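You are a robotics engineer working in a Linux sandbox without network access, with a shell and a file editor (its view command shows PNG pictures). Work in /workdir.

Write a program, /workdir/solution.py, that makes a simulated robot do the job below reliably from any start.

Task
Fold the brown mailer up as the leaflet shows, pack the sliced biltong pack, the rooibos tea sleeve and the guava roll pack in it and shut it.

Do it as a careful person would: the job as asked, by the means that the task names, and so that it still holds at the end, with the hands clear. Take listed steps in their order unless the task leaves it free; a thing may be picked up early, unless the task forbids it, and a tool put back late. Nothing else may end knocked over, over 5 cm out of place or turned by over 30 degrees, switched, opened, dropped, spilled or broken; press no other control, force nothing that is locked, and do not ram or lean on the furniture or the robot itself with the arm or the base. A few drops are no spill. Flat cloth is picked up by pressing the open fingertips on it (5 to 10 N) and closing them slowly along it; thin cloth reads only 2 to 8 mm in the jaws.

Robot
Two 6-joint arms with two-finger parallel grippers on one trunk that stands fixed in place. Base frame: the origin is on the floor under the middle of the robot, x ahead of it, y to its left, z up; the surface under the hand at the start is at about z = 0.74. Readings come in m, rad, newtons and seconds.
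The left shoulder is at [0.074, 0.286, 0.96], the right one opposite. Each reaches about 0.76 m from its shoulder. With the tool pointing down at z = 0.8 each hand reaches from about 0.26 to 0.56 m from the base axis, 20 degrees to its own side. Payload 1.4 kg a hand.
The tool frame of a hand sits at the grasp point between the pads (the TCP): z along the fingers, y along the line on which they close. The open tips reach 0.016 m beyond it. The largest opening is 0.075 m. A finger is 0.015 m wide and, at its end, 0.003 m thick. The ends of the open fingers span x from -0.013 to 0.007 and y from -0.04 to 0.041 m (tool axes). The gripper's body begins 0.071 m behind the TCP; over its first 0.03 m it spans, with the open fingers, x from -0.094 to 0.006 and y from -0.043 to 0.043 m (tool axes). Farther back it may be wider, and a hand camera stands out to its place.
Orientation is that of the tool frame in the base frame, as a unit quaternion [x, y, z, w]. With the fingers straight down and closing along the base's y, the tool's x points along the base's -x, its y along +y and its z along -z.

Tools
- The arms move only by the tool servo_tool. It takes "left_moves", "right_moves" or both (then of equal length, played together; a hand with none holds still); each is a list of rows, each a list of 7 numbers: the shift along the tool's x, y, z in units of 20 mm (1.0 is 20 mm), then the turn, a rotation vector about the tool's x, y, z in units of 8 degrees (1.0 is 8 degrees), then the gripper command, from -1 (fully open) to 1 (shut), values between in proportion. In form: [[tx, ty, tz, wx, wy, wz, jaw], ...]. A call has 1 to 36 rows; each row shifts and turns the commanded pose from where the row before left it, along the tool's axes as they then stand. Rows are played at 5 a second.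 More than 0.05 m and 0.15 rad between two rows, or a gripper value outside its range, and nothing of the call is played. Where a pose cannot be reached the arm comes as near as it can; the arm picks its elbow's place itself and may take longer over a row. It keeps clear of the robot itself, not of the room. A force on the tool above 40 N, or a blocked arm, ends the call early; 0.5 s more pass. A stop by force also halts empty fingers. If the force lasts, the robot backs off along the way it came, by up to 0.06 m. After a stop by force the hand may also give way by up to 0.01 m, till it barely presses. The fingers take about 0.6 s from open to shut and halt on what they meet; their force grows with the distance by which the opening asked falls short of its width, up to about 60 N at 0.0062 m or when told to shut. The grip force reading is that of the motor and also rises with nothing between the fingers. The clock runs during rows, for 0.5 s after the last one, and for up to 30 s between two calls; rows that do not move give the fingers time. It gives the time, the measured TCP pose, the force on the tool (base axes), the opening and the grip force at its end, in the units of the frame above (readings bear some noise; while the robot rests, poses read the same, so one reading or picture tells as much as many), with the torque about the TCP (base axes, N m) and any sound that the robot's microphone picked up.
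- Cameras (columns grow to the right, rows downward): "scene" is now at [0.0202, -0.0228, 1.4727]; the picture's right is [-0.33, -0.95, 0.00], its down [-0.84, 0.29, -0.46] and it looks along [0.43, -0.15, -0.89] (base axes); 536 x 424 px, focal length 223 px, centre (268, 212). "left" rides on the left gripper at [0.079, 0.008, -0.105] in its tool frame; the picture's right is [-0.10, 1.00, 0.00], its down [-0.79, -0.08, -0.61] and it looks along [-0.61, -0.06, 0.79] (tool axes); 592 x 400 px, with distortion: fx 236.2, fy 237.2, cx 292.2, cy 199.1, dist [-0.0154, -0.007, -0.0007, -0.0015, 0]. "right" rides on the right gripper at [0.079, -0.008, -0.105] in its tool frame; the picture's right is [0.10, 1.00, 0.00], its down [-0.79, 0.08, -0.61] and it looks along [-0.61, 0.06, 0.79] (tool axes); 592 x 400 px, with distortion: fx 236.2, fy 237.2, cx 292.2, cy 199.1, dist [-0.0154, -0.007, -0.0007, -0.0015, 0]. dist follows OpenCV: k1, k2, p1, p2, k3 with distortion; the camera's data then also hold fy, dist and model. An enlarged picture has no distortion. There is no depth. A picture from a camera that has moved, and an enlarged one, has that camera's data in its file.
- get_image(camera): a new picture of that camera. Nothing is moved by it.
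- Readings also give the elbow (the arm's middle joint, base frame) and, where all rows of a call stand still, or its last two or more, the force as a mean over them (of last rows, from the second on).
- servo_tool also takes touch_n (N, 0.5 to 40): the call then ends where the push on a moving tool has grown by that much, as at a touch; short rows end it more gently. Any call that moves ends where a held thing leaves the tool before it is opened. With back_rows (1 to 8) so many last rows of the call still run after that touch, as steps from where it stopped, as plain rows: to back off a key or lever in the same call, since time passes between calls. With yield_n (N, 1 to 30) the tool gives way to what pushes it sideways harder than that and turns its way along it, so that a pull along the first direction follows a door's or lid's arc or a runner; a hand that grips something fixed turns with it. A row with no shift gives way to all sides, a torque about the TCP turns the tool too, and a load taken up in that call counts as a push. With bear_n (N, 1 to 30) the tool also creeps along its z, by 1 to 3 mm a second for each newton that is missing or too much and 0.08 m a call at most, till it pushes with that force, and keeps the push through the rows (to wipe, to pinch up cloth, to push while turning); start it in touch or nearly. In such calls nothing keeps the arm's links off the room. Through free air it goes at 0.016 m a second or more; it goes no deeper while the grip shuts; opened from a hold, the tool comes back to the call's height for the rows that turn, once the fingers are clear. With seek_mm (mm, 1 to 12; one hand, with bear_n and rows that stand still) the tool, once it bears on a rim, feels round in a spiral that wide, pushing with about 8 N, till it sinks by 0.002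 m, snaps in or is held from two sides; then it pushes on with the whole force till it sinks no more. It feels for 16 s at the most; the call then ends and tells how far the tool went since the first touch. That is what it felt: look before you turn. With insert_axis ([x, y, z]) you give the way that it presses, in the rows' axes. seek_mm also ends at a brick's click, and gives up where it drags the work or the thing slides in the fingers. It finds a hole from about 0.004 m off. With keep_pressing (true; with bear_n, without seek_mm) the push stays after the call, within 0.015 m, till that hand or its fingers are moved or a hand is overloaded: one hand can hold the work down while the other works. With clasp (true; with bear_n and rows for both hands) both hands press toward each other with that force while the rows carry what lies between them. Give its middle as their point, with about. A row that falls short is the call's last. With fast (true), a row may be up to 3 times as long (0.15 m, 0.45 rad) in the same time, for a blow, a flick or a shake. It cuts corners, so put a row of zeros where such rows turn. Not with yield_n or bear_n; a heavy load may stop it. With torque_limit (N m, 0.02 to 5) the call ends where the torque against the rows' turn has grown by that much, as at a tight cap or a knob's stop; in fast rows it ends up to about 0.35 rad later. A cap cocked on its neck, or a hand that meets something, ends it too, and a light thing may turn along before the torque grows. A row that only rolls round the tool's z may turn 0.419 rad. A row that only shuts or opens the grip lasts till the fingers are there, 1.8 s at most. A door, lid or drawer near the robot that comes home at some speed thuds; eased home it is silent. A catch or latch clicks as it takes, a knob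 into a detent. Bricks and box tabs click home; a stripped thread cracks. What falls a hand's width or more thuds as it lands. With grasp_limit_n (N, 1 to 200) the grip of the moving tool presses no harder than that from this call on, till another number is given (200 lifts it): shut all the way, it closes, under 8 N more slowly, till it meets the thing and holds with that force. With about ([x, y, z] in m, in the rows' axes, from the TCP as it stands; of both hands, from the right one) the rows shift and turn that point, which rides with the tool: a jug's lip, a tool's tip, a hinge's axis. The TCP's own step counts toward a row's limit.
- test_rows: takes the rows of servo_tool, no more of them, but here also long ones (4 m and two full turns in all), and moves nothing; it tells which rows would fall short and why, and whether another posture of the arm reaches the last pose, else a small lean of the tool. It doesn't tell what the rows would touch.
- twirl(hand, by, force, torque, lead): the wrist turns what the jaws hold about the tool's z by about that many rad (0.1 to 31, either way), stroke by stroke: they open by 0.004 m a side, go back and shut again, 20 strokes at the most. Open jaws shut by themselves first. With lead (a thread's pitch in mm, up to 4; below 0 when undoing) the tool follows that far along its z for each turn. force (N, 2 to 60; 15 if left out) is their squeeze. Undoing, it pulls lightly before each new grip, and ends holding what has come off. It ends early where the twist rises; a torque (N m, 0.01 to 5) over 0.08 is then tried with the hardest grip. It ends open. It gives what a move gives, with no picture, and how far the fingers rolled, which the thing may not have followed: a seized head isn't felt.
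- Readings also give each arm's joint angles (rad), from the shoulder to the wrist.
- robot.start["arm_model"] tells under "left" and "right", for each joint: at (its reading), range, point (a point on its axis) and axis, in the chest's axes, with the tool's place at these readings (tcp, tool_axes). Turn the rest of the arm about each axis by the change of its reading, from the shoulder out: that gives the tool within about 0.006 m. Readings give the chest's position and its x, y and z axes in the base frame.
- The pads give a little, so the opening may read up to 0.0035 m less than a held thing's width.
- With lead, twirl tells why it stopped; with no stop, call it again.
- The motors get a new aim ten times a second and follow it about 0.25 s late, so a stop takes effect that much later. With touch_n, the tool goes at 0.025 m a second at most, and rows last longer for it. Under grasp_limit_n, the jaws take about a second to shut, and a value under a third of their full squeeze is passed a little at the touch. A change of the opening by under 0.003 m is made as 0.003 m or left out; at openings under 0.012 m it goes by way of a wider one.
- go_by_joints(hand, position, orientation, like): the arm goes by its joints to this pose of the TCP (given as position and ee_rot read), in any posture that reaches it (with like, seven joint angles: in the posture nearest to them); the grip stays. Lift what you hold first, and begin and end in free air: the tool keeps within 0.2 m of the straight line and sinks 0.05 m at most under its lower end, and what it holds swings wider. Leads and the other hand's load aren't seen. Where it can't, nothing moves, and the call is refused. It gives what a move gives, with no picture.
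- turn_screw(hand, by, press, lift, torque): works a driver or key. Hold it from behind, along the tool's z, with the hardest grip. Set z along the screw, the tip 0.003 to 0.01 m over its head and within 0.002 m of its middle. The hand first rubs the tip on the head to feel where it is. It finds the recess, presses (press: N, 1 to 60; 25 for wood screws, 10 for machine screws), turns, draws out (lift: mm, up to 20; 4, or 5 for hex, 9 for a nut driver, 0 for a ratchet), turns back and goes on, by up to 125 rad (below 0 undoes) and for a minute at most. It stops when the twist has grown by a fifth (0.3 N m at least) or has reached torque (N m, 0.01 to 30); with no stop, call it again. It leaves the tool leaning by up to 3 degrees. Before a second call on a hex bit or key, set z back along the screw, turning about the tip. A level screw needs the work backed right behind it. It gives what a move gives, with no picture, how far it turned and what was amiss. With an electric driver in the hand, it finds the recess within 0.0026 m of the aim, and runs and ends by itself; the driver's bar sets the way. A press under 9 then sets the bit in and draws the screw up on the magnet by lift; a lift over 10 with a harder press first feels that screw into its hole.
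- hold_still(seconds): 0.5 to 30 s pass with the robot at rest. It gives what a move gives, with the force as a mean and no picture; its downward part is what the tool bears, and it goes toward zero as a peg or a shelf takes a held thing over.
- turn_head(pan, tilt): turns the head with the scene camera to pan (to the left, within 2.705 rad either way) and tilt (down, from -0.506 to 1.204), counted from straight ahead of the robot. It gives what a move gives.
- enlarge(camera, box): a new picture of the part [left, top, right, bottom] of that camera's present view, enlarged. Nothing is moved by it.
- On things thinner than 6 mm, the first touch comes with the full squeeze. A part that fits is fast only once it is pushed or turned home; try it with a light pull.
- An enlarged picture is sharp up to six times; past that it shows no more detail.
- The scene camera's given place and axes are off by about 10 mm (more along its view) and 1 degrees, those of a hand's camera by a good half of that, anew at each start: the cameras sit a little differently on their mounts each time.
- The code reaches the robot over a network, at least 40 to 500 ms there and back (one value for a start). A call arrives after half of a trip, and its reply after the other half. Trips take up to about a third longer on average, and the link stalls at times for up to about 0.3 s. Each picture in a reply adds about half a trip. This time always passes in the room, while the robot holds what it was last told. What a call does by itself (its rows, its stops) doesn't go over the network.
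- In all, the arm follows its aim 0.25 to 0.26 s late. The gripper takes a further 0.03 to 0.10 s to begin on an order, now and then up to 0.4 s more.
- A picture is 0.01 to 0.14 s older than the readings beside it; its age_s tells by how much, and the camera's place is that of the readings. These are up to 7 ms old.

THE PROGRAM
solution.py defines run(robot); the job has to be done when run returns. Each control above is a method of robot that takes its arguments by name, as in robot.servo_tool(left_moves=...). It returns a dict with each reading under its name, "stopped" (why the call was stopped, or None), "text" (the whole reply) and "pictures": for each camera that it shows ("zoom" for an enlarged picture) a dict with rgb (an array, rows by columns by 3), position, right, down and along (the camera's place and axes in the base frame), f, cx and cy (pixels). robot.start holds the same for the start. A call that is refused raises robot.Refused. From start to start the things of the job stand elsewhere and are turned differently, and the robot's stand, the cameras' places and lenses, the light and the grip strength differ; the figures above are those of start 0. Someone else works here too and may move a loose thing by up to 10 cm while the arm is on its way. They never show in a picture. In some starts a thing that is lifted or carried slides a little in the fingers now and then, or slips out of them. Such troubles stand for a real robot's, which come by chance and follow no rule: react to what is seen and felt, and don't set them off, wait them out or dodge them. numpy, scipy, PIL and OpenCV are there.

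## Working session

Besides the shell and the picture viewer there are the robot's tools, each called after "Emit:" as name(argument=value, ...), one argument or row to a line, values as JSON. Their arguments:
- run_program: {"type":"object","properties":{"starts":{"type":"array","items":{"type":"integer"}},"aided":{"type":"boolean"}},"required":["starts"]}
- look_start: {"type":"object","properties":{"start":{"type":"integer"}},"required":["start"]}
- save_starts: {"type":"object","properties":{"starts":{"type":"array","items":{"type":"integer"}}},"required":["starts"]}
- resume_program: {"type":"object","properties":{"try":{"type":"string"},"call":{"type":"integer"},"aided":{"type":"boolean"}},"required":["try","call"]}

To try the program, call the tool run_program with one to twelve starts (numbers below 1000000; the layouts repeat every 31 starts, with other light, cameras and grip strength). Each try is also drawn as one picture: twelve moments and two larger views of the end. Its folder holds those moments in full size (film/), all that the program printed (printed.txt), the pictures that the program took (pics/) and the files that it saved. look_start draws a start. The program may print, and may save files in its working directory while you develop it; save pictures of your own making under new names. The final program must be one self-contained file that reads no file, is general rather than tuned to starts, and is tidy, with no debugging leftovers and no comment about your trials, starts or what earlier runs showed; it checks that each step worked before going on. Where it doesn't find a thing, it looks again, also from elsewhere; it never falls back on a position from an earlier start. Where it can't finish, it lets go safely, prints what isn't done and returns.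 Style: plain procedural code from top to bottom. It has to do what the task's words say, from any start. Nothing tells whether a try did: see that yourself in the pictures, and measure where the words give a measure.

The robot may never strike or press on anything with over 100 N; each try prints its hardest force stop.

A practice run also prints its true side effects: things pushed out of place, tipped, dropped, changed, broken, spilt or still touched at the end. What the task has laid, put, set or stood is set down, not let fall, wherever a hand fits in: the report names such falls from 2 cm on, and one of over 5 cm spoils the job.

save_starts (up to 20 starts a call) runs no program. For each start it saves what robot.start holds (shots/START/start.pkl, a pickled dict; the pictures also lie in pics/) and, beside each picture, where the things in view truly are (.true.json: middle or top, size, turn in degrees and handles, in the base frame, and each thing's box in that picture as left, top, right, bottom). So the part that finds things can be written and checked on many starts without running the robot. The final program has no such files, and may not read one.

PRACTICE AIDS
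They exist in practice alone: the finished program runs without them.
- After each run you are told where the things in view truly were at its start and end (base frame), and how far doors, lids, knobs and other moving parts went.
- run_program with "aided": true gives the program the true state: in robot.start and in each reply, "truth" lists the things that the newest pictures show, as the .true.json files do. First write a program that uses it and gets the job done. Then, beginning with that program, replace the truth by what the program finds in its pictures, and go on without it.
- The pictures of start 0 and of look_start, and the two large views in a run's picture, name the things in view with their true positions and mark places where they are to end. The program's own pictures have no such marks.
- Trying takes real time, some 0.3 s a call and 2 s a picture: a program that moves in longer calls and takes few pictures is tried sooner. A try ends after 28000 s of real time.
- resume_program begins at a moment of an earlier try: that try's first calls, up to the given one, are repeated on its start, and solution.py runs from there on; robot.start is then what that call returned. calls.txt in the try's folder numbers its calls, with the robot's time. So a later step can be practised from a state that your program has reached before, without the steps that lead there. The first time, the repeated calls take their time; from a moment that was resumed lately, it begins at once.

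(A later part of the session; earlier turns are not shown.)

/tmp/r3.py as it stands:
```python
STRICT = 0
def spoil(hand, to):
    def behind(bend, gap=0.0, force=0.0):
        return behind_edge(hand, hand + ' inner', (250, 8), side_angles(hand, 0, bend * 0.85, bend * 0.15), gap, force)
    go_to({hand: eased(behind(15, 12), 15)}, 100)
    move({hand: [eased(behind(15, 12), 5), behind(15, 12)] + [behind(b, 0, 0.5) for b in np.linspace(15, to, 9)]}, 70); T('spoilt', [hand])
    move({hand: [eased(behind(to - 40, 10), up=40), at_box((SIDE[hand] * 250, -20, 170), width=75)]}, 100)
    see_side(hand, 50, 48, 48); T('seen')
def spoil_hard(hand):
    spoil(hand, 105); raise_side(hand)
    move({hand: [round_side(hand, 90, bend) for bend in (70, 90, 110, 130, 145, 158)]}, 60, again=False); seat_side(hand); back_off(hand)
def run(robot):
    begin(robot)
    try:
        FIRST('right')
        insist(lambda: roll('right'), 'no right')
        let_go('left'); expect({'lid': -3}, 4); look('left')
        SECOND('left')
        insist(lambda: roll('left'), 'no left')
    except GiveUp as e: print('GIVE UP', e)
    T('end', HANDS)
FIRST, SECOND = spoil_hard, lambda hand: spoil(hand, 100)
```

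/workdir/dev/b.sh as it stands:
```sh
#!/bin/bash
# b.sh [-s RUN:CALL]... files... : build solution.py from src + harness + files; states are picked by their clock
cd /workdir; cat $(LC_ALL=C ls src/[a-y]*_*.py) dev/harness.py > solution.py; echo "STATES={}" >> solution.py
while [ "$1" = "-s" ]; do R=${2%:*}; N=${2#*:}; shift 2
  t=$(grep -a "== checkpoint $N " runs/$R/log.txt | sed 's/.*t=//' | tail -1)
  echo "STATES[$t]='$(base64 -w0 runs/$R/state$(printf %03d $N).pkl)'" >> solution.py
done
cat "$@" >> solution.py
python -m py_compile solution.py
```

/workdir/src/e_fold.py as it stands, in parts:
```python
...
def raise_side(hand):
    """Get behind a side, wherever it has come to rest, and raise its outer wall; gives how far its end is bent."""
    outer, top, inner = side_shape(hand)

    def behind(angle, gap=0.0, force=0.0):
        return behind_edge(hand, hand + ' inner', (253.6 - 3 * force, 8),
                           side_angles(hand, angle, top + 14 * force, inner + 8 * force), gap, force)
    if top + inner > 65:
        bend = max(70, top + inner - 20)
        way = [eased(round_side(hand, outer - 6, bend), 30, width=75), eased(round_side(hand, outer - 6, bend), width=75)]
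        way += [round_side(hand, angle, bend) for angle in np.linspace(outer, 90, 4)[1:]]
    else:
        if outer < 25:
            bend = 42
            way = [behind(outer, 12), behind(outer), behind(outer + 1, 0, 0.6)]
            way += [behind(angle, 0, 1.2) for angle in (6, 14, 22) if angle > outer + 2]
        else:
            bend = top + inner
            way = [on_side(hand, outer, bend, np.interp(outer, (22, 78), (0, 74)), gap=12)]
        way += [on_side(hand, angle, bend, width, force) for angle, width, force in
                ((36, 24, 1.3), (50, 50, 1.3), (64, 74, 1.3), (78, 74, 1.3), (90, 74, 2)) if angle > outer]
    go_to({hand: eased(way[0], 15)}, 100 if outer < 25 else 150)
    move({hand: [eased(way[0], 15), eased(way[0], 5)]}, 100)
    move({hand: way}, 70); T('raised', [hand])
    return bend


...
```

Emit:
resume_program(
  try="113_start338",
  call=193,
  aided=true,
)

```text
start 338: the program ran to its end; ended at 526 s after 84 calls; force stops 0; side effects: home parcel right side is still touched; home parcel right inner is still touched; home parcel left side is still touched; home parcel left inner is still touched; home parcel right roll is still touched; home parcel left roll is still touched; picture: runs/120_start338/film.png
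truly, at the start (base frame, m): brown mailer middle [0.298, 0.025, 0.741], turned -99.0 degrees; sliced biltong pack middle [0.547, 0.372, 0.748], turned 175.0 degrees; brown mailer inside top [0.302, 0.024, 0.743], turned -99.0 degrees; rooibos tea sleeve middle [0.553, -0.378, 0.749], turned 57.0 degrees; guava roll pack middle [0.405, -0.347, 0.748], turned 118.0 degrees; brown mailer left outer wall middle [0.319, 0.163, 0.741], turned to 0.0 degrees (shut 90.0, open 0.0); brown mailer left wall top middle [0.326, 0.203, 0.741], turned to 0.0 degrees (shut 90.0, open 0.0); brown mailer right back ear middle [0.374, -0.116, 0.741], turned to 0.0 degrees (shut 90.0, open 0.0); brown mailer right wall top middle [0.27, -0.153, 0.741], turned to 0.0 degrees (shut 90.0, open 0.0); brown mailer right inner wall middle [0.264, -0.191, 0.741], turned to 0.0 degrees (shut 90.0, open 0.0); brown mailer left front ear middle [0.222, 0.166, 0.741], turned to -0.0 degrees (shut 90.0, open 0.0); brown mailer left back ear middle [0.413, 0.136, 0.741], turned to 0.0 degrees (shut 90.0, open 0.0); brown mailer right outer wall middle [0.276, -0.113, 0.741], turned to -0.0 degrees (shut 90.0, open 0.0); brown mailer left inner wall middle [0.332, 0.242, 0.741], turned to 0.0 degrees (shut 90.0, open 0.0); brown mailer right lid wing middle [0.472, -0.123, 0.741], turned to 0.0 degrees (shut 90.0, open 0.0); brown mailer front wall middle [0.201, 0.04, 0.741], turned to 0.0 degrees (shut 90.0, open 0.0)
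truly, at the end (base frame, m): brown mailer middle [0.423, 0.006, 0.741], turned -85.0 degrees; sliced biltong pack middle [0.547, 0.372, 0.748], turned 175.0 degrees; brown mailer inside top [0.427, 0.006, 0.743], turned -85.0 degrees; rooibos tea sleeve middle [0.553, -0.378, 0.749], turned 57.0 degrees; guava roll pack middle [0.411, -0.374, 0.748], turned 118.0 degrees; brown mailer left outer wall middle [0.415, 0.109, 0.778], turned to 89.7 degrees (shut 90.0, open 0.0); brown mailer left inner wall middle [0.416, 0.103, 0.78], turned to 98.9 degrees (shut 90.0, open 0.0); brown mailer right outer wall middle [0.431, -0.097, 0.778], turned to 89.7 degrees (shut 90.0, open 0.0); brown mailer right inner wall middle [0.431, -0.091, 0.778], turned to 89.5 degrees (shut 90.0, open 0.0); brown mailer right back ear middle [0.465, -0.091, 0.777], turned to 89.6 degrees (shut 90.0, open 0.0); brown mailer left back ear middle [0.45, 0.109, 0.777], turned to 89.6 degrees (shut 90.0, open 0.0); brown mailer left front ear middle [0.382, 0.103, 0.776], turned to 89.6 degrees (shut 90.0, open 0.0); brown mailer left wall top middle [0.415, 0.106, 0.815], turned to 81.4 degrees (shut 90.0, open 0.0); brown mailer right front ear middle [0.398, -0.096, 0.776], turned to 89.6 degrees (shut 90.0, open 0.0); brown mailer right wall top middle [0.431, -0.094, 0.814], turned to 90.9 degrees (shut 90.0, open 0.0); brown mailer back wall middle [0.485, 0.011, 0.778], turned to 89.1 degrees (shut 90.0, open 0.0)
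truly, parts that move: brown mailer left outer wall turns from 90 (shut) to 0 (open) degrees: 0 at the start, 0 to 90.2 on the way, 89.7 at the end; brown mailer left wall top turns from 90 (shut) to 0 (open) degrees: 0 at the start, -4 to 98.2 on the way, 81.4 at the end; brown mailer right back ear turns from 90 (shut) to 0 (open) degrees: 0 at the start, 0 to 111.6 on the way, 89.6 at the end; brown mailer right wall top turns from 90 (shut) to 0 (open) degrees: 0 at the start, 0 to 157.4 on the way, 90.9 at the end; brown mailer right inner wall turns from 90 (shut) to 0 (open) degrees: 0 at the start, -10.7 to 110.9 on the way, 89.5 at the end; brown mailer left front ear turns from 90 (shut) to 0 (open) degrees: -0 at the start, -0 to 101.7 on the way, 89.6 at the end; brown mailer left back ear turns from 90 (shut) to 0 (open) degrees: 0 at the start, 0 to 90.2 on the way, 89.6 at the end; brown mailer right outer wall turns from 90 (shut) to 0 (open) degrees: -0 at the start, -1.6 to 90.3 on the way, 89.7 at the end
```

```bash
cd /workdir && sed -E 's/ (front|back|lid|Lw)=[-0-9]+//g' runs/120_start338/log.txt | grep -v "obs\[.*\] s " | cut -c1-190 | head -70
```

```text
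[195] spoilt (406,-7,-88.1) Lt=12 Li=5 Lfe=102 Lbe=88 Ro=7 Rt=72 Ri=12 Rfe=94 Rbe=90 | r tip[174.3   2.7  60.3] e[8.4 1.4 0.8] F[ 1.4 -0.9  0.5] w0.0
  look [343, 278, 120, 32, -51, 278, 190, 154] card 903 bare 0.004
  obs[199] r ok 554/1112 cam[ 1.  -0.5  0.5  0.1 -0.1 -0.3] box[-0.1  0.1 -0. ] Lt=13 Li=3 Lfe=95 Rt=25 Ri=11 Rfe=94
  ERR  [-8.4  1.2  0. ] Lfe:95/102 Ro:-1/7 Rt:25/72 Ri:11/2
[199] seen (406,-6,-88.6) Lt=12 Li=5 Lfe=102 Lbe=88 Ro=7 Rt=72 Ri=2 Rfe=94 Rbe=90
[202] raised (404,-5,-89.0) Lt=12 Li=5 Lfe=102 Lbe=89 Ro=20 Rt=106 Ri=12 Rfe=94 Rbe=90 | r tip[107.    3.1  86.6] e[ 6.  -3.1 -5.7] F[ 2.  -1.8  2. ] w74.1
[204] flat (404,-5,-89.2) Lt=12 Li=5 Lfe=102 Lbe=89 Rt=155 Ri=21 Rfe=112 Rbe=112 | r tip[87.4  7.5 10.3] e[ 3.5 -4.7 -1.5] F[-0.4  0.1 20.9] w39.6
[206] squeezed (409,-8,-87.0) Lt=12 Li=5 Lfe=102 Lbe=87 Ro=-2 Rt=107 Ri=71 Rfe=93 Rbe=93 | r tip[96.7  8.2 27.4] e[0.4 3.9 3.1] F[-2.9  3.   0.2] w2.3
[207] backed off (408,-8,-87.1) Lt=12 Li=5 Lfe=102 Lbe=87 Ro=-2 Rt=107 Ri=35 Rfe=93 Rbe=93
  look [-123, -31, 43, 12, -92, -11, 81, 122] card 816 bare 0.011
  obs[210] r ok 458/935 cam[ 0.7 -0.6  0.4 -0.  -0.2 -0.2] box[-0.2  0.2 -0. ] Lt=13 Li=4 Lfe=95 Rt=95 Ri=33 Rfe=94
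  ERR  [-7.6  1.9 -0.2] Lfe:95/102 Ro:3/-2 Rt:95/107 Rbe:87/93
[214] pinched (409,-3,-87.5) Lt=12 Li=5 Lfe=101 Lbe=88 Rt=81 Ri=15 Rfe=94 Rbe=90 | r tip[169.1  -1.9  48.4] e[17.7 -1.7  3.8] F[ 2.9 -3.4  5.4] w2.1
[214] has end (409,-3,-87.5) Lt=12 Li=5 Lfe=101 Lbe=88 Rt=81 Ri=15 Rfe=94 Rbe=90 | r tip[169.1  -1.9  48.4] e[17.7 -1.7  3.8] F[ 2.9 -3.4  5.4] w2.1
[215] drawn (409,-3,-88.1) Lt=12 Li=5 Lfe=101 Lbe=88 Ro=80 Rt=10 Ri=-11 Rfe=94 Rbe=90 | l tip[-103.3   29.3   28.4] e[ 0.   0.8 -1.4] F[-0.4 -1.1 12.8] w2.0 | r tip[120.2  -1.7 121. ] e[-1.2
[216] let go (409,-3,-88.0) Lt=12 Li=5 Lfe=101 Lbe=88 Ro=80 Rt=47 Ri=8 Rfe=94 Rbe=90
  look [-279, -198, -27, 8, -153, -174, -79, -53] card 838 bare 0.016
  obs[220] r ok 411/933 cam[ 0.3  0.3  0.4  0.3  0.1 -0. ] box[ 0.  -0.1  0. ] Lt=13 Li=4 Lfe=95 Rt=33 Ri=21 Rfe=94
  ERR  [-8.6  1.5 -0.1] Lfe:95/101 Ro:36/80 Rt:33/47 Ri:21/8
[223] raised (412,-1,-87.0) Lt=12 Li=5 Lfe=101 Lbe=87 Ro=51 Rt=110 Rfe=94 Rbe=90 | r tip[108.3   2.   87.4] e[14.4  3.3  2.5] F[ 8.5 -4.5  9.5] w74.4
[224] rolled (421,8,-84.0) Lt=12 Li=5 Lfe=101 Lbe=87 Ro=63 Rt=84 Ri=27 Rfe=94 Rbe=90 | l tip[-101.8   28.8   28.3] e[-9.9  5.9 -1.6] F[-3.2 -0.5 13.5] w2.1 | r tip[81.2 31.7 78. ] e[-16.4  4
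[225] backed off (420,8,-84.8) Lt=12 Li=5 Lfe=101 Lbe=88 Ro=63 Rt=58 Ri=4 Rfe=94 Rbe=90
  look [-356, -271, -98, -19, -87, -247, -153, -109] card 776 bare 0.071
  obs[228] r ok 347/850 cam[ 0.3 -0.5  1.1  0.1 -0.1 -0.2] box[-0.1  0.1 -0. ] Lt=12 Li=4 Lfe=95 Rt=48 Ri=48 Rfe=94
  ERR  [-8.5  1.8 -0.1] Lfe:95/101 Ro:36/63 Rt:48/58 Ri:48/4
[231] raised (420,8,-85.0) Lt=12 Li=5 Lfe=101 Lbe=88 Ro=81 Rt=84 Ri=10 Rfe=94 Rbe=90 | r tip[78.9 -1.9 62.5] e[ 6.6 -7.3 -8.6] F[ 2.6 -2.6  1. ] w72.2
[232] rolled (420,8,-84.9) Lt=12 Li=5 Lfe=101 Lbe=88 Ro=89 Rt=93 Ri=71 Rfe=90 Rbe=90 | l tip[-101.6   28.3   28.4] e[-9.5  5.9 -1.5] F[-2.4  0.9 12.1] w2.1 | r tip[88.9 -2.8 23.3] e[ 1.5 -8.
[233] flat (420,8,-84.9) Lt=12 Li=5 Lfe=101 Lbe=88 Ro=89 Rt=98 Ri=58 Rfe=90 Rbe=90 | r tip[84.8  0.9 15.3] e[ 2.8 -8.4  3.6] F[-0.3 -2.7 25. ] w39.9
  ![234] stopped in row 5 (right hand): the held thing left the tool; the commanded pose is now the measured one []
[238] squeezed (420,8,-84.8) Lt=12 Li=5 Lfe=101 Lbe=88 Ro=90 Rt=69 Ri=111 Rfe=90 Rbe=90 | r tip[97.7  9.5 23.9] e[ 0.5  0.  -0.1] F[-2.   1.   0.7] w8.5
  ![240] None ['heard: click, click']
[240] slid (420,8,-84.8) Lt=12 Li=5 Lfe=101 Lbe=88 Ro=90 Rt=91 Ri=90 Rfe=90 Rbe=90 | r tip[100.    5.1  14.2] e[ 2.8 -4.2  2.3] F[-0.  -2.5 26.4] w9.1
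  look [] card 591 bare 0.001
  obs[245] l ok 474/671 cam[-0.6  0.2 -0.6 -0.2 -0.1 -0.1] box[ 0.1 -0.   0. ] Lt=13 Li=4 Lfe=95 Rfe=94
  ERR  [-7.5  1.7 -0. ] lid:-7/-12 Lfe:95/102 Rt:85/91 Ri:95/90
[247] spoilt (420,8,-84.0) Lo=7 Lt=64 Li=18 Lfe=102 Lbe=88 Ro=90 Rt=91 Ri=90 Rfe=90 Rbe=90 | l tip[-181.6    4.5   60. ] e[-6.4  3.8  0. ] F[-2.4 -1.5  0.1] w0.0
  look [372, 319, 132, 42, -58, 314, 211, 181] card 782 bare 0.012
  obs[251] l ok 546/783 cam[ 0.4 -0.2 -0.1 -0.1 -0.2  0.2] box[-0.1  0.  -0. ] Lt=24 Li=10 Lfe=95 Rfe=94
  ERR  [-8.3  1.6 -0. ] lid:-6/-2 Lo:0/7 Lt:24/64 Lfe:95/102 Rt:85/91 Ri:95/90
[251] seen (420,8,-84.3) Lo=7 Lt=64 Li=6 Lfe=102 Lbe=88 Ro=90 Rt=91 Ri=90 Rfe=90 Rbe=90
[255] pinched (420,8,-84.2) Lt=28 Li=6 Lfe=102 Lbe=88 Ro=90 Rt=91 Ri=90 Rfe=90 Rbe=90 | l tip[-220.5    0.7   29.9] e[-0.1  0.3  0.9] F[-0.6 -0.7  1.9] w2.1
[255] has end (420,8,-84.2) Lt=28 Li=6 Lfe=102 Lbe=88 Ro=90 Rt=91 Ri=90 Rfe=90 Rbe=90 | l tip[-220.5    0.7   29.9] e[-0.1  0.3  0.9] F[-0.6 -0.7  1.9] w2.1
[256] drawn (420,8,-85.0) Lo=90 Lt=-4 Li=-9 Lfe=102 Lbe=90 Ro=90 Rt=91 Ri=90 Rfe=90 Rbe=90 | l tip[-114.5    0.7  125.4] e[6.1 2.  2.3] F[-4.3 -2.   1.3] w2.1 | r tip[98.8 10.7 20.1] e[1.6 0
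[257] let go (420,8,-84.5) Lo=90 Lt=16 Lfe=102 Lbe=90 Ro=90 Rt=91 Ri=90 Rfe=90 Rbe=90
  look [-218, -106, 39, -42, -182, -84, -11, -20] card 735 bare 0.010
  obs[261] l ok 482/731 cam[ 1.  -0.7  0.  -0.2 -0.1 -0.1] box[-0.1 -0.   0. ] Lt=18 Li=1 Lfe=95 Rfe=94
  ERR  [-7.5  2.2 -0.6] lid:-6/-2 Lo:39/90 Lfe:95/102 Rt:85/91 Ri:95/90
[264] raised (420,8,-85.0) Lo=86 Lt=25 Li=3 Lfe=102 Lbe=90 Ro=90 Rt=91 Ri=90 Rfe=90 Rbe=90 | l tip[-121.     0.    99.9] e[ 1.5 -4.6 -1.4] F[-1.5  0.8  1.7] w73.6
[265] rolled (422,7,-85.3) Lo=90 Lt=98 Li=63 Lfe=93 Lbe=90 Ro=90 Rt=91 Ri=90 Rfe=90 Rbe=90 | l tip[-93.8   2.5  32.2] e[ 0.2 -1.9  3.1] F[-4.7 -3.5  5.7] w24.2 | r tip[98.6  9.5 20.1] e[2.5 
[266] flat (422,7,-85.3) Lo=89 Lt=98 Li=57 Lfe=90 Lbe=90 Ro=90 Rt=91 Ri=90 Rfe=90 Rbe=90 | l tip[-88.8   0.2  14.7] e[-0.5 -7.9  3.1] F[ 0.3 -3.  24.7] w40.3
  ![267] stopped in row 5 (left hand): the held thing left the tool; the commanded pose is now the measured one []
[271] squeezed (423,6,-85.3) Lo=90 Lt=68 Li=112 Lfe=90 Lbe=90 Ro=90 Rt=91 Ri=90 Rfe=90 Rbe=90 | l tip[-103.1    4.9   23.6] e[ 1.5 -2.5 -0.3] F[0.2 0.6 1.3] w8.5
  ![273] stopped in row 7 (left hand): the held thing left the tool; the commanded pose is now the measured one []
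  ![276] None ['heard: click, click']
[276] slid (423,6,-85.5) Lo=90 Lt=81 Li=99 Lfe=90 Lbe=90 Ro=90 Rt=91 Ri=90 Rfe=90 Rbe=90 | l tip[-105.9   -0.4   13.2] e[-1.1 -7.2  1.4] F[ 0.6 -1.8 27.2] w9.2
[277] end (423,6,-85.5) Lo=90 Lt=81 Li=99 Lfe=90 Lbe=90 Ro=90 Rt=91 Ri=90 Rfe=90 Rbe=90 | l tip[-103.7    5.4   20.2] e[ 1.  -1.6  6.3] F[-0.5 -2.9 12.1] w9.2 | r tip[97.5  9.8 19.8] e[2.5 1
```

```bash
cd /workdir && sed -i 's/    if top + inner > 65:/    if top + inner > 50:/' src/e_fold.py && sed -i 's/^FIRST, SECOND = .*/FIRST, SECOND = spoil_hard, spoil_hard/' /tmp/r3.py && dev/b.sh -s 113_start338:193 /tmp/r3.py
```

```text
(no output)
```

Emit:
resume_program(
  try="113_start338",
  call=193,
  aided=true,
)

```text
start 338: the program ran to its end; ended at 528 s after 86 calls; force stops 0; side effects: home parcel right side is still touched; home parcel right inner is still touched; home parcel left side is still touched; home parcel left inner is still touched; home parcel right roll is still touched; home parcel left roll is still touched; picture: runs/121_start338/film.png
truly, at the start (base frame, m): brown mailer middle [0.298, 0.025, 0.741], turned -99.0 degrees; sliced biltong pack middle [0.547, 0.372, 0.748], turned 175.0 degrees; brown mailer inside top [0.302, 0.024, 0.743], turned -99.0 degrees; rooibos tea sleeve middle [0.553, -0.378, 0.749], turned 57.0 degrees; guava roll pack middle [0.405, -0.347, 0.748], turned 118.0 degrees; brown mailer left outer wall middle [0.319, 0.163, 0.741], turned to 0.0 degrees (shut 90.0, open 0.0); brown mailer left wall top middle [0.326, 0.203, 0.741], turned to 0.0 degrees (shut 90.0, open 0.0); brown mailer right back ear middle [0.374, -0.116, 0.741], turned to 0.0 degrees (shut 90.0, open 0.0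); brown mailer right wall top middle [0.27, -0.153, 0.741], turned to 0.0 degrees (shut 90.0, open 0.0); brown mailer right inner wall middle [0.264, -0.191, 0.741], turned to 0.0 degrees (shut 90.0, open 0.0); brown mailer left front ear middle [0.222, 0.166, 0.741], turned to -0.0 degrees (shut 90.0, open 0.0); brown mailer left back ear middle [0.413, 0.136, 0.741], turned to 0.0 degrees (shut 90.0, open 0.0); brown mailer right outer wall middle [0.276, -0.113, 0.741], turned to -0.0 degrees (shut 90.0, open 0.0); brown mailer left inner wall middle [0.332, 0.242, 0.741], turned to 0.0 degrees (shut 90.0, open 0.0); brown mailer right lid wing middle [0.472, -0.123, 0.741], turned to 0.0 degrees (shut 90.0, open 0.0); brown mailer front wall middle [0.201, 0.04, 0.741], turned to 0.0 degrees (shut 90.0, open 0.0)
truly, at the end (base frame, m): brown mailer middle [0.414, -0.006, 0.741], turned -90.0 degrees; sliced biltong pack middle [0.547, 0.372, 0.748], turned 175.0 degrees; brown mailer inside top [0.418, -0.006, 0.743], turned -90.0 degrees; rooibos tea sleeve middle [0.553, -0.378, 0.749], turned 57.0 degrees; guava roll pack middle [0.411, -0.374, 0.748], turned 118.0 degrees; brown mailer left outer wall middle [0.414, 0.098, 0.778], turned to 89.7 degrees (shut 90.0, open 0.0); brown mailer right outer wall middle [0.414, -0.109, 0.778], turned to 89.7 degrees (shut 90.0, open 0.0); brown mailer right inner wall middle [0.414, -0.103, 0.778], turned to 89.7 degrees (shut 90.0, open 0.0); brown mailer left inner wall middle [0.414, 0.091, 0.78], turned to 99.4 degrees (shut 90.0, open 0.0); brown mailer left back ear middle [0.448, 0.094, 0.777], turned to 89.6 degrees (shut 90.0, open 0.0); brown mailer right back ear middle [0.449, -0.106, 0.777], turned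 to 89.6 degrees (shut 90.0, open 0.0); brown mailer right front ear middle [0.381, -0.106, 0.776], turned to 89.6 degrees (shut 90.0, open 0.0); brown mailer left front ear middle [0.38, 0.094, 0.776], turned to 89.6 degrees (shut 90.0, open 0.0); brown mailer left wall top middle [0.414, 0.094, 0.815], turned to 80.9 degrees (shut 90.0, open 0.0); brown mailer right wall top middle [0.414, -0.106, 0.814], turned to 90.7 degrees (shut 90.0, open 0.0); brown mailer back wall middle [0.476, -0.006, 0.778], turned to 89.0 degrees (shut 90.0, open 0.0)
truly, parts that move: brown mailer left outer wall turns from 90 (shut) to 0 (open) degrees: 0 at the start, -0.2 to 90.2 on the way, 89.7 at the end; brown mailer left wall top turns from 90 (shut) to 0 (open) degrees: 0 at the start, -8.4 to 129.9 on the way, 80.9 at the end; brown mailer right back ear turns from 90 (shut) to 0 (open) degrees: 0 at the start, 0 to 110.3 on the way, 89.6 at the end; brown mailer right wall top turns from 90 (shut) to 0 (open) degrees: 0 at the start, 0 to 156.1 on the way, 90.7 at the end; brown mailer right inner wall turns from 90 (shut) to 0 (open) degrees: 0 at the start, -18.2 to 110.2 on the way, 89.7 at the end; brown mailer left front ear turns from 90 (shut) to 0 (open) degrees: -0 at the start, -0 to 102.3 on the way, 89.6 at the end; brown mailer left back ear turns from 90 (shut) to 0 (open) degrees: 0 at the start, 0 to 98.9 on the way, 89.6 at the end; brown mailer right outer wall turns from 90 (shut) to 0 (open) degrees: -0 at the start, -2.6 to 90.2 on the way, 89.7 at the end
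```

```bash
cd /workdir && sed -E 's/ (front|back|lid|Lw|Lfe|Lbe|Rfe|Rbe)=[-0-9]+//g' runs/121_start338/log.txt | grep -v "obs\[.*\] s \|ERR\|has end" | cut -c1-170 | head -70
```

```text
[195] spoilt (406,-7,-88.4) Lt=12 Li=5 Ro=7 Rt=72 Ri=12 | r tip[174.4   3.2  59.6] e[8.5 1.3 0.2] F[ 1.6 -3.   0.6] w0.0
  look [344, 280, 119, 30, -52, 279, 191, 156] card 903 bare 0.005
  obs[199] r ok 550/1109 cam[ 0.8 -0.6  0.5  0.1 -0.1 -0.3] box[-0.1  0.1 -0. ] Lt=13 Li=3 Rt=25 Ri=11
[199] seen (406,-6,-88.6) Lt=12 Li=5 Ro=7 Rt=72 Ri=2
[202] raised (405,-6,-89.0) Lt=12 Li=5 Ro=26 Rt=102 Ri=12 | r tip[105.9   3.7  88.9] e[ 5.9 -1.3 -3.6] F[ 2.9 -1.   1.8] w74.1
[204] flat (411,5,-88.1) Lt=12 Li=5 Rt=156 Ri=18 | r tip[97.6 -4.  11.8] e[ 3.8 -6.8  0. ] F[ 1.4 -1.9 23.9] w39.9
[206] squeezed (414,-2,-86.5) tilt(1, 2) Lt=12 Li=5 Ro=-3 Rt=116 Ri=59 | r tip[95.3 -1.9 26.2] e[-6.1  0.6  2.1] F[-3.1  0.7  0. ] w2.5
[207] backed off (407,-7,-89.1) tilt(1, 2) Lt=12 Li=5 Ro=-3 Rt=116 Ri=20
  look [-21, 57, 112, 40, -49, 89, 181, 179] card 841 bare 0.020
  obs[210] r ok 399/929 cam[ 0.9 -0.7  0.1 -0.2 -0.3 -0.1] box[-0.2  0.2 -0. ] Lt=13 Li=3 Rt=66 Ri=24
   settle [ 2.1  2.6 -0.2  0.2 -0.6 -0.1]
[215] pinched (407,-7,-89.2) tilt(1, 2) Lt=12 Li=5 Ro=2 Rt=69 Ri=18 | r tip[174.7   0.3  55. ] e[ 2.9 -1.2  0.6] F[ 0.2 -0.8  0. ] w2.0
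[216] drawn (406,-6,-89.4) tilt(1, 2) Lt=12 Li=5 Ro=80 Rt=16 Ri=-18 | l tip[-103.3   30.3   28.5] e[ 3.3  1.1 -1.4] F[-0.3 -0.9 12.7] w2.0 | r tip[118.    0.4 122. ] e[ 1
[217] let go (406,-6,-89.4) Lt=12 Li=5 Ro=80 Rt=58
  look [-263, -180, -13, 5, -150, -159, -64, -31] card 834 bare 0.015
  obs[221] r ok 383/892 cam[ 0.6  0.3  0.3  0.2 -0.  -0. ] box[-0. -0. -0.] Lt=13 Li=4 Rt=35 Ri=23
[224] raised (406,-6,-89.0) Lt=12 Li=5 Ro=81 Rt=82 Ri=6 | r tip[79.6 -1.6 66.9] e[ 6.4 -6.9 -8.7] F[ 1.2 -0.4  0.1] w74.7
[225] rolled (407,-5,-89.2) Lt=12 Li=5 Ro=90 Rt=99 Ri=62 | l tip[-103.4   29.8   28.5] e[ 2.3  1.2 -1.4] F[-0.1 -0.5 12.5] w2.0 | r tip[89.6 -0.1 32.1] e[ 0.8 -4.7  3. ] 
[226] flat (407,-5,-89.2) Lt=12 Li=5 Ro=90 Rt=99 Ri=55 | r tip[85.4  0.6 15.5] e[ 2.2 -7.9  3.8] F[ 0.2 -3.2 24.5] w39.8
  ![227] stopped in row 5 (right hand): the held thing left the tool; the commanded pose is now the measured one []
  outright stopped stopped (right hand): the held thing left the tool; the commanded pose is now the measured one
[232] squeezed (410,-2,-88.6) Lt=12 Li=5 Ro=90 Rt=70 Ri=110 | r tip[99.2  5.  23.8] e[-2.   0.5 -0.2] F[-1.6  1.  -0.1] w8.5
  ![234] None ['heard: click, click']
[234] slid (409,-2,-88.6) Lt=12 Li=5 Ro=90 Rt=87 Ri=94 | r tip[102.    0.2  14.1] e[ 0.6 -5.1  2.3] F[-0.9 -3.6 24.8] w9.2
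  look [] card 591 bare 0.014
  obs[239] l ok 409/611 cam[ 0.2  0.1 -0.7 -0.2 -0.   0.1] box[-0.1 -0.  -0. ] Lt=13 Li=4
[241] spoilt (410,-2,-89.0) Lo=8 Lt=69 Li=18 Ro=90 Rt=88 Ri=92 | l tip[-176.4    4.    59.9] e[-7.6  4.3  0.4] F[-3.2 -3.1  0.9] w0.0
  look [354, 319, 130, 41, -59, 312, 211, 178] card 785 bare 0.012
  obs[245] l ok 520/791 cam[ 0.5 -0.2 -0.2 -0.1 -0.2  0.2] box[-0.1  0.1 -0. ] Lt=25 Li=11
[245] seen (410,-2,-88.6) Lo=8 Lt=69 Li=6 Ro=90 Rt=89 Ri=92
[248] raised (411,-2,-89.0) Lo=23 Lt=103 Li=16 Ro=90 Rt=89 Ri=91 | l tip[-107.5    1.5   88.1] e[-4.8 -1.3 -4.4] F[-3.5 -1.2  1.2] w74.1
[250] flat (410,-2,-88.6) Lt=129 Li=11 Ro=90 Rt=89 Ri=91 | l tip[-80.5   7.2  10.7] e[ 4.6 -3.  -1.2] F[ 0.9  1.6 17.4] w39.4
[252] squeezed (411,-2,-88.6) Lo=6 Lt=75 Li=6 Ro=90 Rt=89 Ri=91 | l tip[-102.4    9.2   24.1] e[-1.5 -0.2  0.1] F[ 0.2  1.7 -0.7] w2.0
[253] backed off (411,-2,-88.7) Lo=6 Lt=75 Li=4 Ro=90 Rt=89 Ri=91
  look [91, 202, 154, 45, -55, 232, 224, 191] card 759 bare 0.015
  obs[256] l ok 469/715 cam[ 0.6 -0.3 -0.  -0.1 -0.2  0.3] box[-0.1  0.1 -0.1] Lt=46 Li=14
[260] pinched (411,-2,-88.6) Lo=4 Lt=56 Li=5 Ro=90 Rt=89 Ri=91 | l tip[-199.     0.6   54.5] e[0.6 0.8 1.9] F[ 0.7 -1.4  0.2] w2.1
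[261] drawn (411,-3,-89.0) Lo=90 Lt=-8 Li=-5 Ro=90 Rt=90 Ri=90 | l tip[-114.3   -0.2  126. ] e[6.3 0.8 2.9] F[-3.4 -3.1  0.5] w2.1 | r tip[99.7  5.4 19.9] e[-0.5  0.8  5.
[262] let go (411,-3,-88.7) Lo=90 Lt=33 Li=3 Ro=90 Rt=90 Ri=90
  look [-360, -262, -58, -43, -194, -238, -134, -132] card 734 bare 0.003
  obs[266] l ok 369/617 cam[ 0.3  0.   0.2 -0.  -0.1 -0.1] box[-0.1 -0.1  0.1] Lt=30 Li=7
[269] raised (411,-3,-89.0) Lo=75 Lt=60 Li=4 Ro=90 Rt=90 Ri=90 | l tip[-107.4   -1.1   91.8] e[-0.1 -4.8 -3.4] F[-2.9 -1.5  0.9] w74.2
[270] rolled (412,-4,-89.2) Lo=90 Lt=99 Li=62 Ro=90 Rt=90 Ri=90 | l tip[-92.8   1.7  30.1] e[ 0.4 -2.9  1. ] F[-3.9 -2.9  6.2] w25.4 | r tip[100.    4.9  20. ] e[0.8 1.  
[271] flat (412,-4,-89.2) Lo=89 Lt=98 Li=56 Ro=90 Rt=90 Ri=90 | l tip[-88.7   0.7  14.4] e[-1.1 -7.7  2.7] F[ 0.6 -1.7 25.6] w40.0
  ![272] stopped in row 5 (left hand): the held thing left the tool; the commanded pose is now the measured one []
[276] squeezed (414,-6,-90.0) Lo=90 Lt=70 Li=110 Ro=90 Rt=91 Ri=90 | l tip[-103.5    5.4   25. ] e[1.5 0.2 1. ] F[-0.1 -0.3 -0.8] w8.5
  ![278] None ['heard: click, click']
[278] slid (414,-6,-90.0) Lo=90 Lt=81 Li=100 Ro=90 Rt=91 Ri=90 | l tip[-104.8   -0.4   14. ] e[ 0.2 -5.4  2.1] F[-1.2 -3.3 25.6] w9.2
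[279] end (414,-6,-90.0) Lo=90 Lt=81 Li=99 Ro=90 Rt=91 Ri=90 | l tip[-103.1    5.2   20.7] e[ 1.8 -0.1  6.7] F[-0.  -2.7 13.5] w9.2 | r tip[98.2  4.7 19.8] e[1.  1.4 5.7]
```

```bash
cd /workdir && python dev/strip.py && cp solution.py dev/final_v3.py && diff dev/final_v2.py solution.py; grep -n "truth\|open(\|T(\|D(\|ERR\|SH(" solution.py | head; python -m pyflakes solution.py 2>/dev/null | head; awk 'length>125' solution.py | wc -l
```

```text
1968 lines; long: [] semi: [350, 880]
1510a1511,1532
> def side_shape(hand):
>     return [the_box()[key] for key in side_angles(hand, 0, 0, 0)]
> 
> 
> def on_side_end(hand, outer, top, inner, width=0.0):
>     """A firm grip on the end of a side, the fingers along its inner wall but never leaning over the box."""
>     s, lean = SIDE[hand], 90 - outer - top - inner
>     tip = apply(shaped(side_angles(hand, outer, top, inner))[hand + ' inner'], (s * 226, 8, 0))
>     return aim((0, 0, 0), (0, 25), 270, width * np.interp(lean, (-40, 0, 50), (1.5, 1.2, 1)),
>                frame=box_frame(the_box()) @ pose(tip, turn(0, s * max(lean, 0), 0)))
> 
> 
> def draw_side_up(hand):
>     """Where only a side's end has risen, take that end, draw the outer wall up by it and straighten it."""
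>     grip(hand, lambda: on_side_end(hand, *side_shape(hand), 38))
>     move({hand: [twisting(on_side_end(hand, *angles), 0, (-SIDE[hand] * angles[0] / 22, 0, -1))
>                  for angles in np.linspace(side_shape(hand), (86, -8, 0), 7)[1:]]}, 50)
>     let_go(hand, 60, 40)
>     move({hand: [at_box((SIDE[hand] * 250, -20, 170), width=75)]}, 100)
>     see_side(hand, 40, 30, 10)
> 
> 
1513c1535
<     outer, top, inner = (the_box()[key] for key in side_angles(hand, 0, 0, 0))
---
>     outer, top, inner = side_shape(hand)
1518c1540
<     if top + inner > 65:
---
>     if top + inner > 50:
1557a1580,1582
>     outer, top, inner = side_shape(hand)
>     if outer < 25 and top + inner > 30:
>         draw_side_up(hand)
1568a1594,1600
> def see_side(hand, *likely):
>     """See where a side that was let go has come to rest."""
>     expect(side_angles(hand, *likely), 8)
>     look(hand, instead=[side_angles(hand, *angles) for angles in (
>         (0, 12, 3), (12, 25, 12), (30, 30, 15), (45, 25, 15), (88, 80, 90), (0, 42, 16), (0, 62, 23), (0, 82, 30))])
> 
> 
1570c1602
<     """Let a side spring back, the hand following it out, and see where it has come to rest."""
---
>     """Let a side spring back, the hand following it out."""
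1574,1576c1606
<     expect(side_angles(hand, 50, 48, 48), 8)
<     look(hand, instead=[side_angles(hand, *angles) for angles in
<                         ((0, 12, 3), (12, 25, 12), (30, 30, 15), (45, 25, 15), (88, 80, 90))])
---
>     see_side(hand, 50, 48, 48)
717:        scores = cv2.filter2D(fit, -1, (shape / shape.sum() - ring / ring.sum()) / 2, borderType=cv2.BORDER_CONSTANT)
0
```

Emit:
run_program(
  starts=[404,408,410,413,416,417,419,420,423,429,431,432],
)

```text
start 404: the program ran to its end; ended at 689 s after 361 calls; force stops 0; side effects: none; picture: runs/122_start404/film.png
truly, at the start (base frame, m): brown mailer middle [0.389, 0.039, 0.741], turned -75.0 degrees; sliced biltong pack middle [0.335, 0.503, 0.748], turned -155.0 degrees; brown mailer inside top [0.393, 0.04, 0.743], turned -75.0 degrees; rooibos tea sleeve middle [0.583, -0.203, 0.749], turned -106.0 degrees; guava roll pack middle [0.344, -0.294, 0.748], turned 34.0 degrees; brown mailer right front ear middle [0.329, -0.109, 0.741], turned to -0.0 degrees (shut 90.0, open 0.0); brown mailer right wall top middle [0.436, -0.134, 0.741], turned to 0.0 degrees (shut 90.0, open 0.0); brown mailer right inner wall middle [0.447, -0.172, 0.741], turned to 0.0 degrees (shut 90.0, open 0.0); brown mailer right outer wall middle [0.426, -0.096, 0.741], turned to -0.0 degrees (shut 90.0, open 0.0); brown mailer left front ear middle [0.262, 0.137, 0.741], turned to -0.0 degrees (shut 90.0, open 0.0); brown mailer left outer wall middle [0.352, 0.174, 0.741], turned to 0.0 degrees (shut 90.0, open 0.0); brown mailer left wall top middle [0.342, 0.213, 0.741], turned to 0.0 degrees (shut 90.0, open 0.0); brown mailer left inner wall middle [0.332, 0.251, 0.741], turned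 to 0.0 degrees (shut 90.0, open 0.0); brown mailer right back ear middle [0.516, -0.059, 0.741], turned to 0.0 degrees (shut 90.0, open 0.0); brown mailer front wall middle [0.295, 0.014, 0.741], turned to 0.0 degrees (shut 90.0, open 0.0); brown mailer left back ear middle [0.449, 0.188, 0.741], turned to 0.0 degrees (shut 90.0, open 0.0)
truly, at the end (base frame, m): brown mailer right wall top middle [0.401, -0.113, 0.814], turned to 92.9 degrees (shut 90.0, open 0.0); brown mailer left wall top middle [0.4, 0.087, 0.814], turned to 91.4 degrees (shut 90.0, open 0.0); brown mailer right outer wall middle [0.401, -0.117, 0.778], turned to 89.6 degrees (shut 90.0, open 0.0); brown mailer right lid wing middle [0.402, -0.101, 0.785], turned to 99.0 degrees (shut 90.0, open 0.0); brown mailer left outer wall middle [0.4, 0.09, 0.778], turned to 89.6 degrees (shut 90.0, open 0.0); brown mailer left lid wing middle [0.402, 0.075, 0.785], turned to 99.0 degrees (shut 90.0, open 0.0); brown mailer right inner wall middle [0.401, -0.11, 0.778], turned to 86.5 degrees (shut 90.0, open 0.0); brown mailer left inner wall middle [0.4, 0.083, 0.778], turned to 88.1 degrees (shut 90.0, open 0.0); brown mailer lid middle [0.401, -0.013, 0.812], turned to 91.3 degrees (shut 90.0, open 0.0); brown mailer front wall middle [0.339, -0.013, 0.778], turned to 89.3 degrees (shut 90.0, open 0.0); brown mailer tuck flap middle [0.342, -0.013, 0.777], turned to 88.4 degrees (shut 90.0, open 0.0); brown mailer back wall middle [0.462, -0.013, 0.778], turned to 90.9 degrees (shut 90.0, open 0.0)
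truly, parts that move: brown mailer right front ear turns from 90 (shut) to 0 (open) degrees: -0 at the start, -77.1 to 172.1 on the way, 89.6 at the end; brown mailer right wall top turns from 90 (shut) to 0 (open) degrees: 0 at the start, 0 to 98.8 on the way, 92.9 at the end; brown mailer right inner wall turns from 90 (shut) to 0 (open) degrees: 0 at the start, 0 to 111 on the way, 86.5 at the end; brown mailer right outer wall turns from 90 (shut) to 0 (open) degrees: -0 at the start, -0 to 90.3 on the way, 89.6 at the end; brown mailer left front ear turns from 90 (shut) to 0 (open) degrees: -0 at the start, -77.1 to 172 on the way, 89.7 at the end; brown mailer left outer wall turns from 90 (shut) to 0 (open) degrees: 0 at the start, 0 to 90.3 on the way, 89.6 at the end; brown mailer left wall top turns from 90 (shut) to 0 (open) degrees: 0 at the start, 0 to 97.9 on the way, 91.4 at the end; brown mailer left inner wall turns from 90 (shut) to 0 (open) degrees: 0 at the start, 0 to 110.2 on the way, 88.1 at the end
The mailer is folded, packed and shut.

start 408: the program ran to its end; ended at 749 s after 393 calls; force stops 0; side effects: none; picture: runs/122_start408/film.png
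truly, at the start (base frame, m): brown mailer middle [0.481, 0.088, 0.741], turned 155.0 degrees; sliced biltong pack middle [0.42, 0.362, 0.748], turned 151.0 degrees; brown mailer inside top [0.479, 0.085, 0.743], turned 155.0 degrees; rooibos tea sleeve middle [0.412, -0.312, 0.749], turned -142.0 degrees; guava roll pack middle [0.251, -0.397, 0.748], turned -51.0 degrees; brown mailer right outer wall middle [0.353, 0.147, 0.741], turned to 0.0 degrees (shut 90.0, open 0.0); brown mailer right wall top middle [0.317, 0.163, 0.741], turned to 0.0 degrees (shut 90.0, open 0.0); brown mailer right inner wall middle [0.281, 0.18, 0.741], turned to 0.0 degrees (shut 90.0, open 0.0); brown mailer right front ear middle [0.405, 0.229, 0.741], turned to -0.0 degrees (shut 90.0, open 0.0); brown mailer right back ear middle [0.324, 0.054, 0.741], turned to 0.0 degrees (shut 90.0, open 0.0); brown mailer tuck flap middle [0.361, -0.173, 0.741], turned to -0.0 degrees (shut 90.0, open 0.0); brown mailer right lid wing middle [0.291, -0.039, 0.741], turned to 0.0 degrees (shut 90.0, open 0.0); brown mailer lid middle [0.399, -0.088, 0.741], turned to -0.0 degrees (shut 90.0, open 0.0); brown mailer front wall middle [0.521, 0.177, 0.741], turned to 0.0 degrees (shut 90.0, open 0.0); brown mailer back wall middle [0.44, -0.001, 0.741], turned to -0.0 degrees (shut 90.0, open 0.0); brown mailer left lid wing middle [0.508, -0.138, 0.741], turned to 0.0 degrees (shut 90.0, open 0.0)
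truly, at the end (base frame, m): brown mailer left wall top middle [0.406, 0.093, 0.815], turned to 84.5 degrees (shut 90.0, open 0.0); brown mailer right wall top middle [0.403, -0.107, 0.814], turned to 93.1 degrees (shut 90.0, open 0.0); brown mailer left front ear middle [0.371, 0.093, 0.777], turned to 89.9 degrees (shut 90.0, open 0.0); brown mailer left outer wall middle [0.406, 0.096, 0.778], turned to 89.7 degrees (shut 90.0, open 0.0); brown mailer left lid wing middle [0.407, 0.081, 0.785], turned to 98.7 degrees (shut 90.0, open 0.0); brown mailer right outer wall middle [0.403, -0.111, 0.778], turned to 89.6 degrees (shut 90.0, open 0.0); brown mailer right lid wing middle [0.405, -0.095, 0.785], turned to 99.0 degrees (shut 90.0, open 0.0); brown mailer left inner wall middle [0.406, 0.089, 0.779], turned to 94.9 degrees (shut 90.0, open 0.0); brown mailer right inner wall middle [0.403, -0.103, 0.778], turned to 86.4 degrees (shut 90.0, open 0.0); brown mailer lid middle [0.405, -0.007, 0.812], turned to 91.3 degrees (shut 90.0, open 0.0); brown mailer front wall middle [0.343, -0.006, 0.778], turned to 89.3 degrees (shut 90.0, open 0.0); brown mailer tuck flap middle [0.346, -0.006, 0.777], turned to 88.3 degrees (shut 90.0, open 0.0); brown mailer back wall middle [0.465, -0.008, 0.778], turned to 90.9 degrees (shut 90.0, open 0.0)
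truly, parts that move: brown mailer right outer wall turns from 90 (shut) to 0 (open) degrees: 0 at the start, 0 to 90.3 on the way, 89.6 at the end; brown mailer right wall top turns from 90 (shut) to 0 (open) degrees: 0 at the start, 0 to 99 on the way, 93.1 at the end; brown mailer right inner wall turns from 90 (shut) to 0 (open) degrees: 0 at the start, 0 to 110.6 on the way, 86.4 at the end; brown mailer right front ear turns from 90 (shut) to 0 (open) degrees: -0 at the start, -77.6 to 172 on the way, 89.6 at the end; brown mailer right back ear turns from 90 (shut) to 0 (open) degrees: 0 at the start, 0 to 172 on the way, 89.6 at the end; brown mailer tuck flap turns from 90 (shut) to 0 (open) degrees: -0 at the start, -0 to 114.3 on the way, 88.3 at the end; brown mailer right lid wing turns from 90 (shut) to 0 (open) degrees: 0 at the start, 0 to 172 on the way, 99 at the end; brown mailer lid turns from 90 (shut) to 0 (open) degrees: -0 at the start, -16.8 to 91.3 on the way, 91.3 at the end
The mailer is folded, packed and shut.

start 410: the program ran to its end; ended at 746 s after 364 calls; force stops 1, the hardest at 40 N; side effects: none; picture: runs/122_start410/film.png
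truly, at the start (base frame, m): brown mailer middle [0.253, -0.046, 0.741], turned -85.0 degrees; sliced biltong pack middle [0.499, 0.287, 0.748], turned 8.0 degrees; brown mailer inside top [0.257, -0.046, 0.743], turned -85.0 degrees; rooibos tea sleeve middle [0.469, -0.277, 0.749], turned 167.0 degrees; guava roll pack middle [0.306, -0.37, 0.748], turned -74.0 degrees; brown mailer right back ear middle [0.36, -0.165, 0.741], turned to 0.0 degrees (shut 90.0, open 0.0); brown mailer right inner wall middle [0.272, -0.264, 0.741], turned to 0.0 degrees (shut 90.0, open 0.0); brown mailer right wall top middle [0.268, -0.225, 0.741], turned to 0.0 degrees (shut 90.0, open 0.0); brown mailer left outer wall middle [0.241, 0.094, 0.741], turned to 0.0 degrees (shut 90.0, open 0.0); brown mailer right outer wall middle [0.265, -0.185, 0.741], turned to -0.0 degrees (shut 90.0, open 0.0); brown mailer left back ear middle [0.338, 0.09, 0.741], turned to 0.0 degrees (shut 90.0, open 0.0); brown mailer left wall top middle [0.237, 0.133, 0.741], turned to 0.0 degrees (shut 90.0, open 0.0); brown mailer right lid wing middle [0.457, -0.148, 0.741], turned to 0.0 degrees (shut 90.0, open 0.0); brown mailer left inner wall middle [0.234, 0.172, 0.741], turned to 0.0 degrees (shut 90.0, open 0.0); brown mailer left front ear middle [0.145, 0.073, 0.741], turned to -0.0 degrees (shut 90.0, open 0.0); brown mailer back wall middle [0.351, -0.037, 0.741], turned to -0.0 degrees (shut 90.0, open 0.0)
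truly, at the end (base frame, m): brown mailer middle [0.387, -0.007, 0.741], turned -88.0 degrees; brown mailer right wall top middle [0.391, -0.107, 0.814], turned to 92.3 degrees (shut 90.0, open 0.0); brown mailer left wall top middle [0.383, 0.093, 0.815], turned to 90.0 degrees (shut 90.0, open 0.0); brown mailer right lid wing middle [0.391, -0.094, 0.785], turned to 99.5 degrees (shut 90.0, open 0.0); brown mailer right outer wall middle [0.391, -0.11, 0.778], turned to 89.6 degrees (shut 90.0, open 0.0); brown mailer right inner wall middle [0.391, -0.103, 0.778], turned to 87.2 degrees (shut 90.0, open 0.0); brown mailer left front ear middle [0.348, 0.092, 0.777], turned to 89.6 degrees (shut 90.0, open 0.0); brown mailer left outer wall middle [0.382, 0.097, 0.778], turned to 89.6 degrees (shut 90.0, open 0.0); brown mailer left lid wing middle [0.384, 0.081, 0.785], turned to 98.7 degrees (shut 90.0, open 0.0); brown mailer left inner wall middle [0.383, 0.09, 0.779], turned to 89.4 degrees (shut 90.0, open 0.0); brown mailer lid middle [0.387, -0.007, 0.812], turned to 91.2 degrees (shut 90.0, open 0.0); brown mailer front wall middle [0.325, -0.009, 0.778], turned to 89.3 degrees (shut 90.0, open 0.0); brown mailer tuck flap middle [0.328, -0.009, 0.777], turned to 88.5 degrees (shut 90.0, open 0.0); brown mailer back wall middle [0.447, -0.004, 0.778], turned to 91.0 degrees (shut 90.0, open 0.0); leaflet middle [0.716, -0.317, 0.873], turned -68.0 degrees
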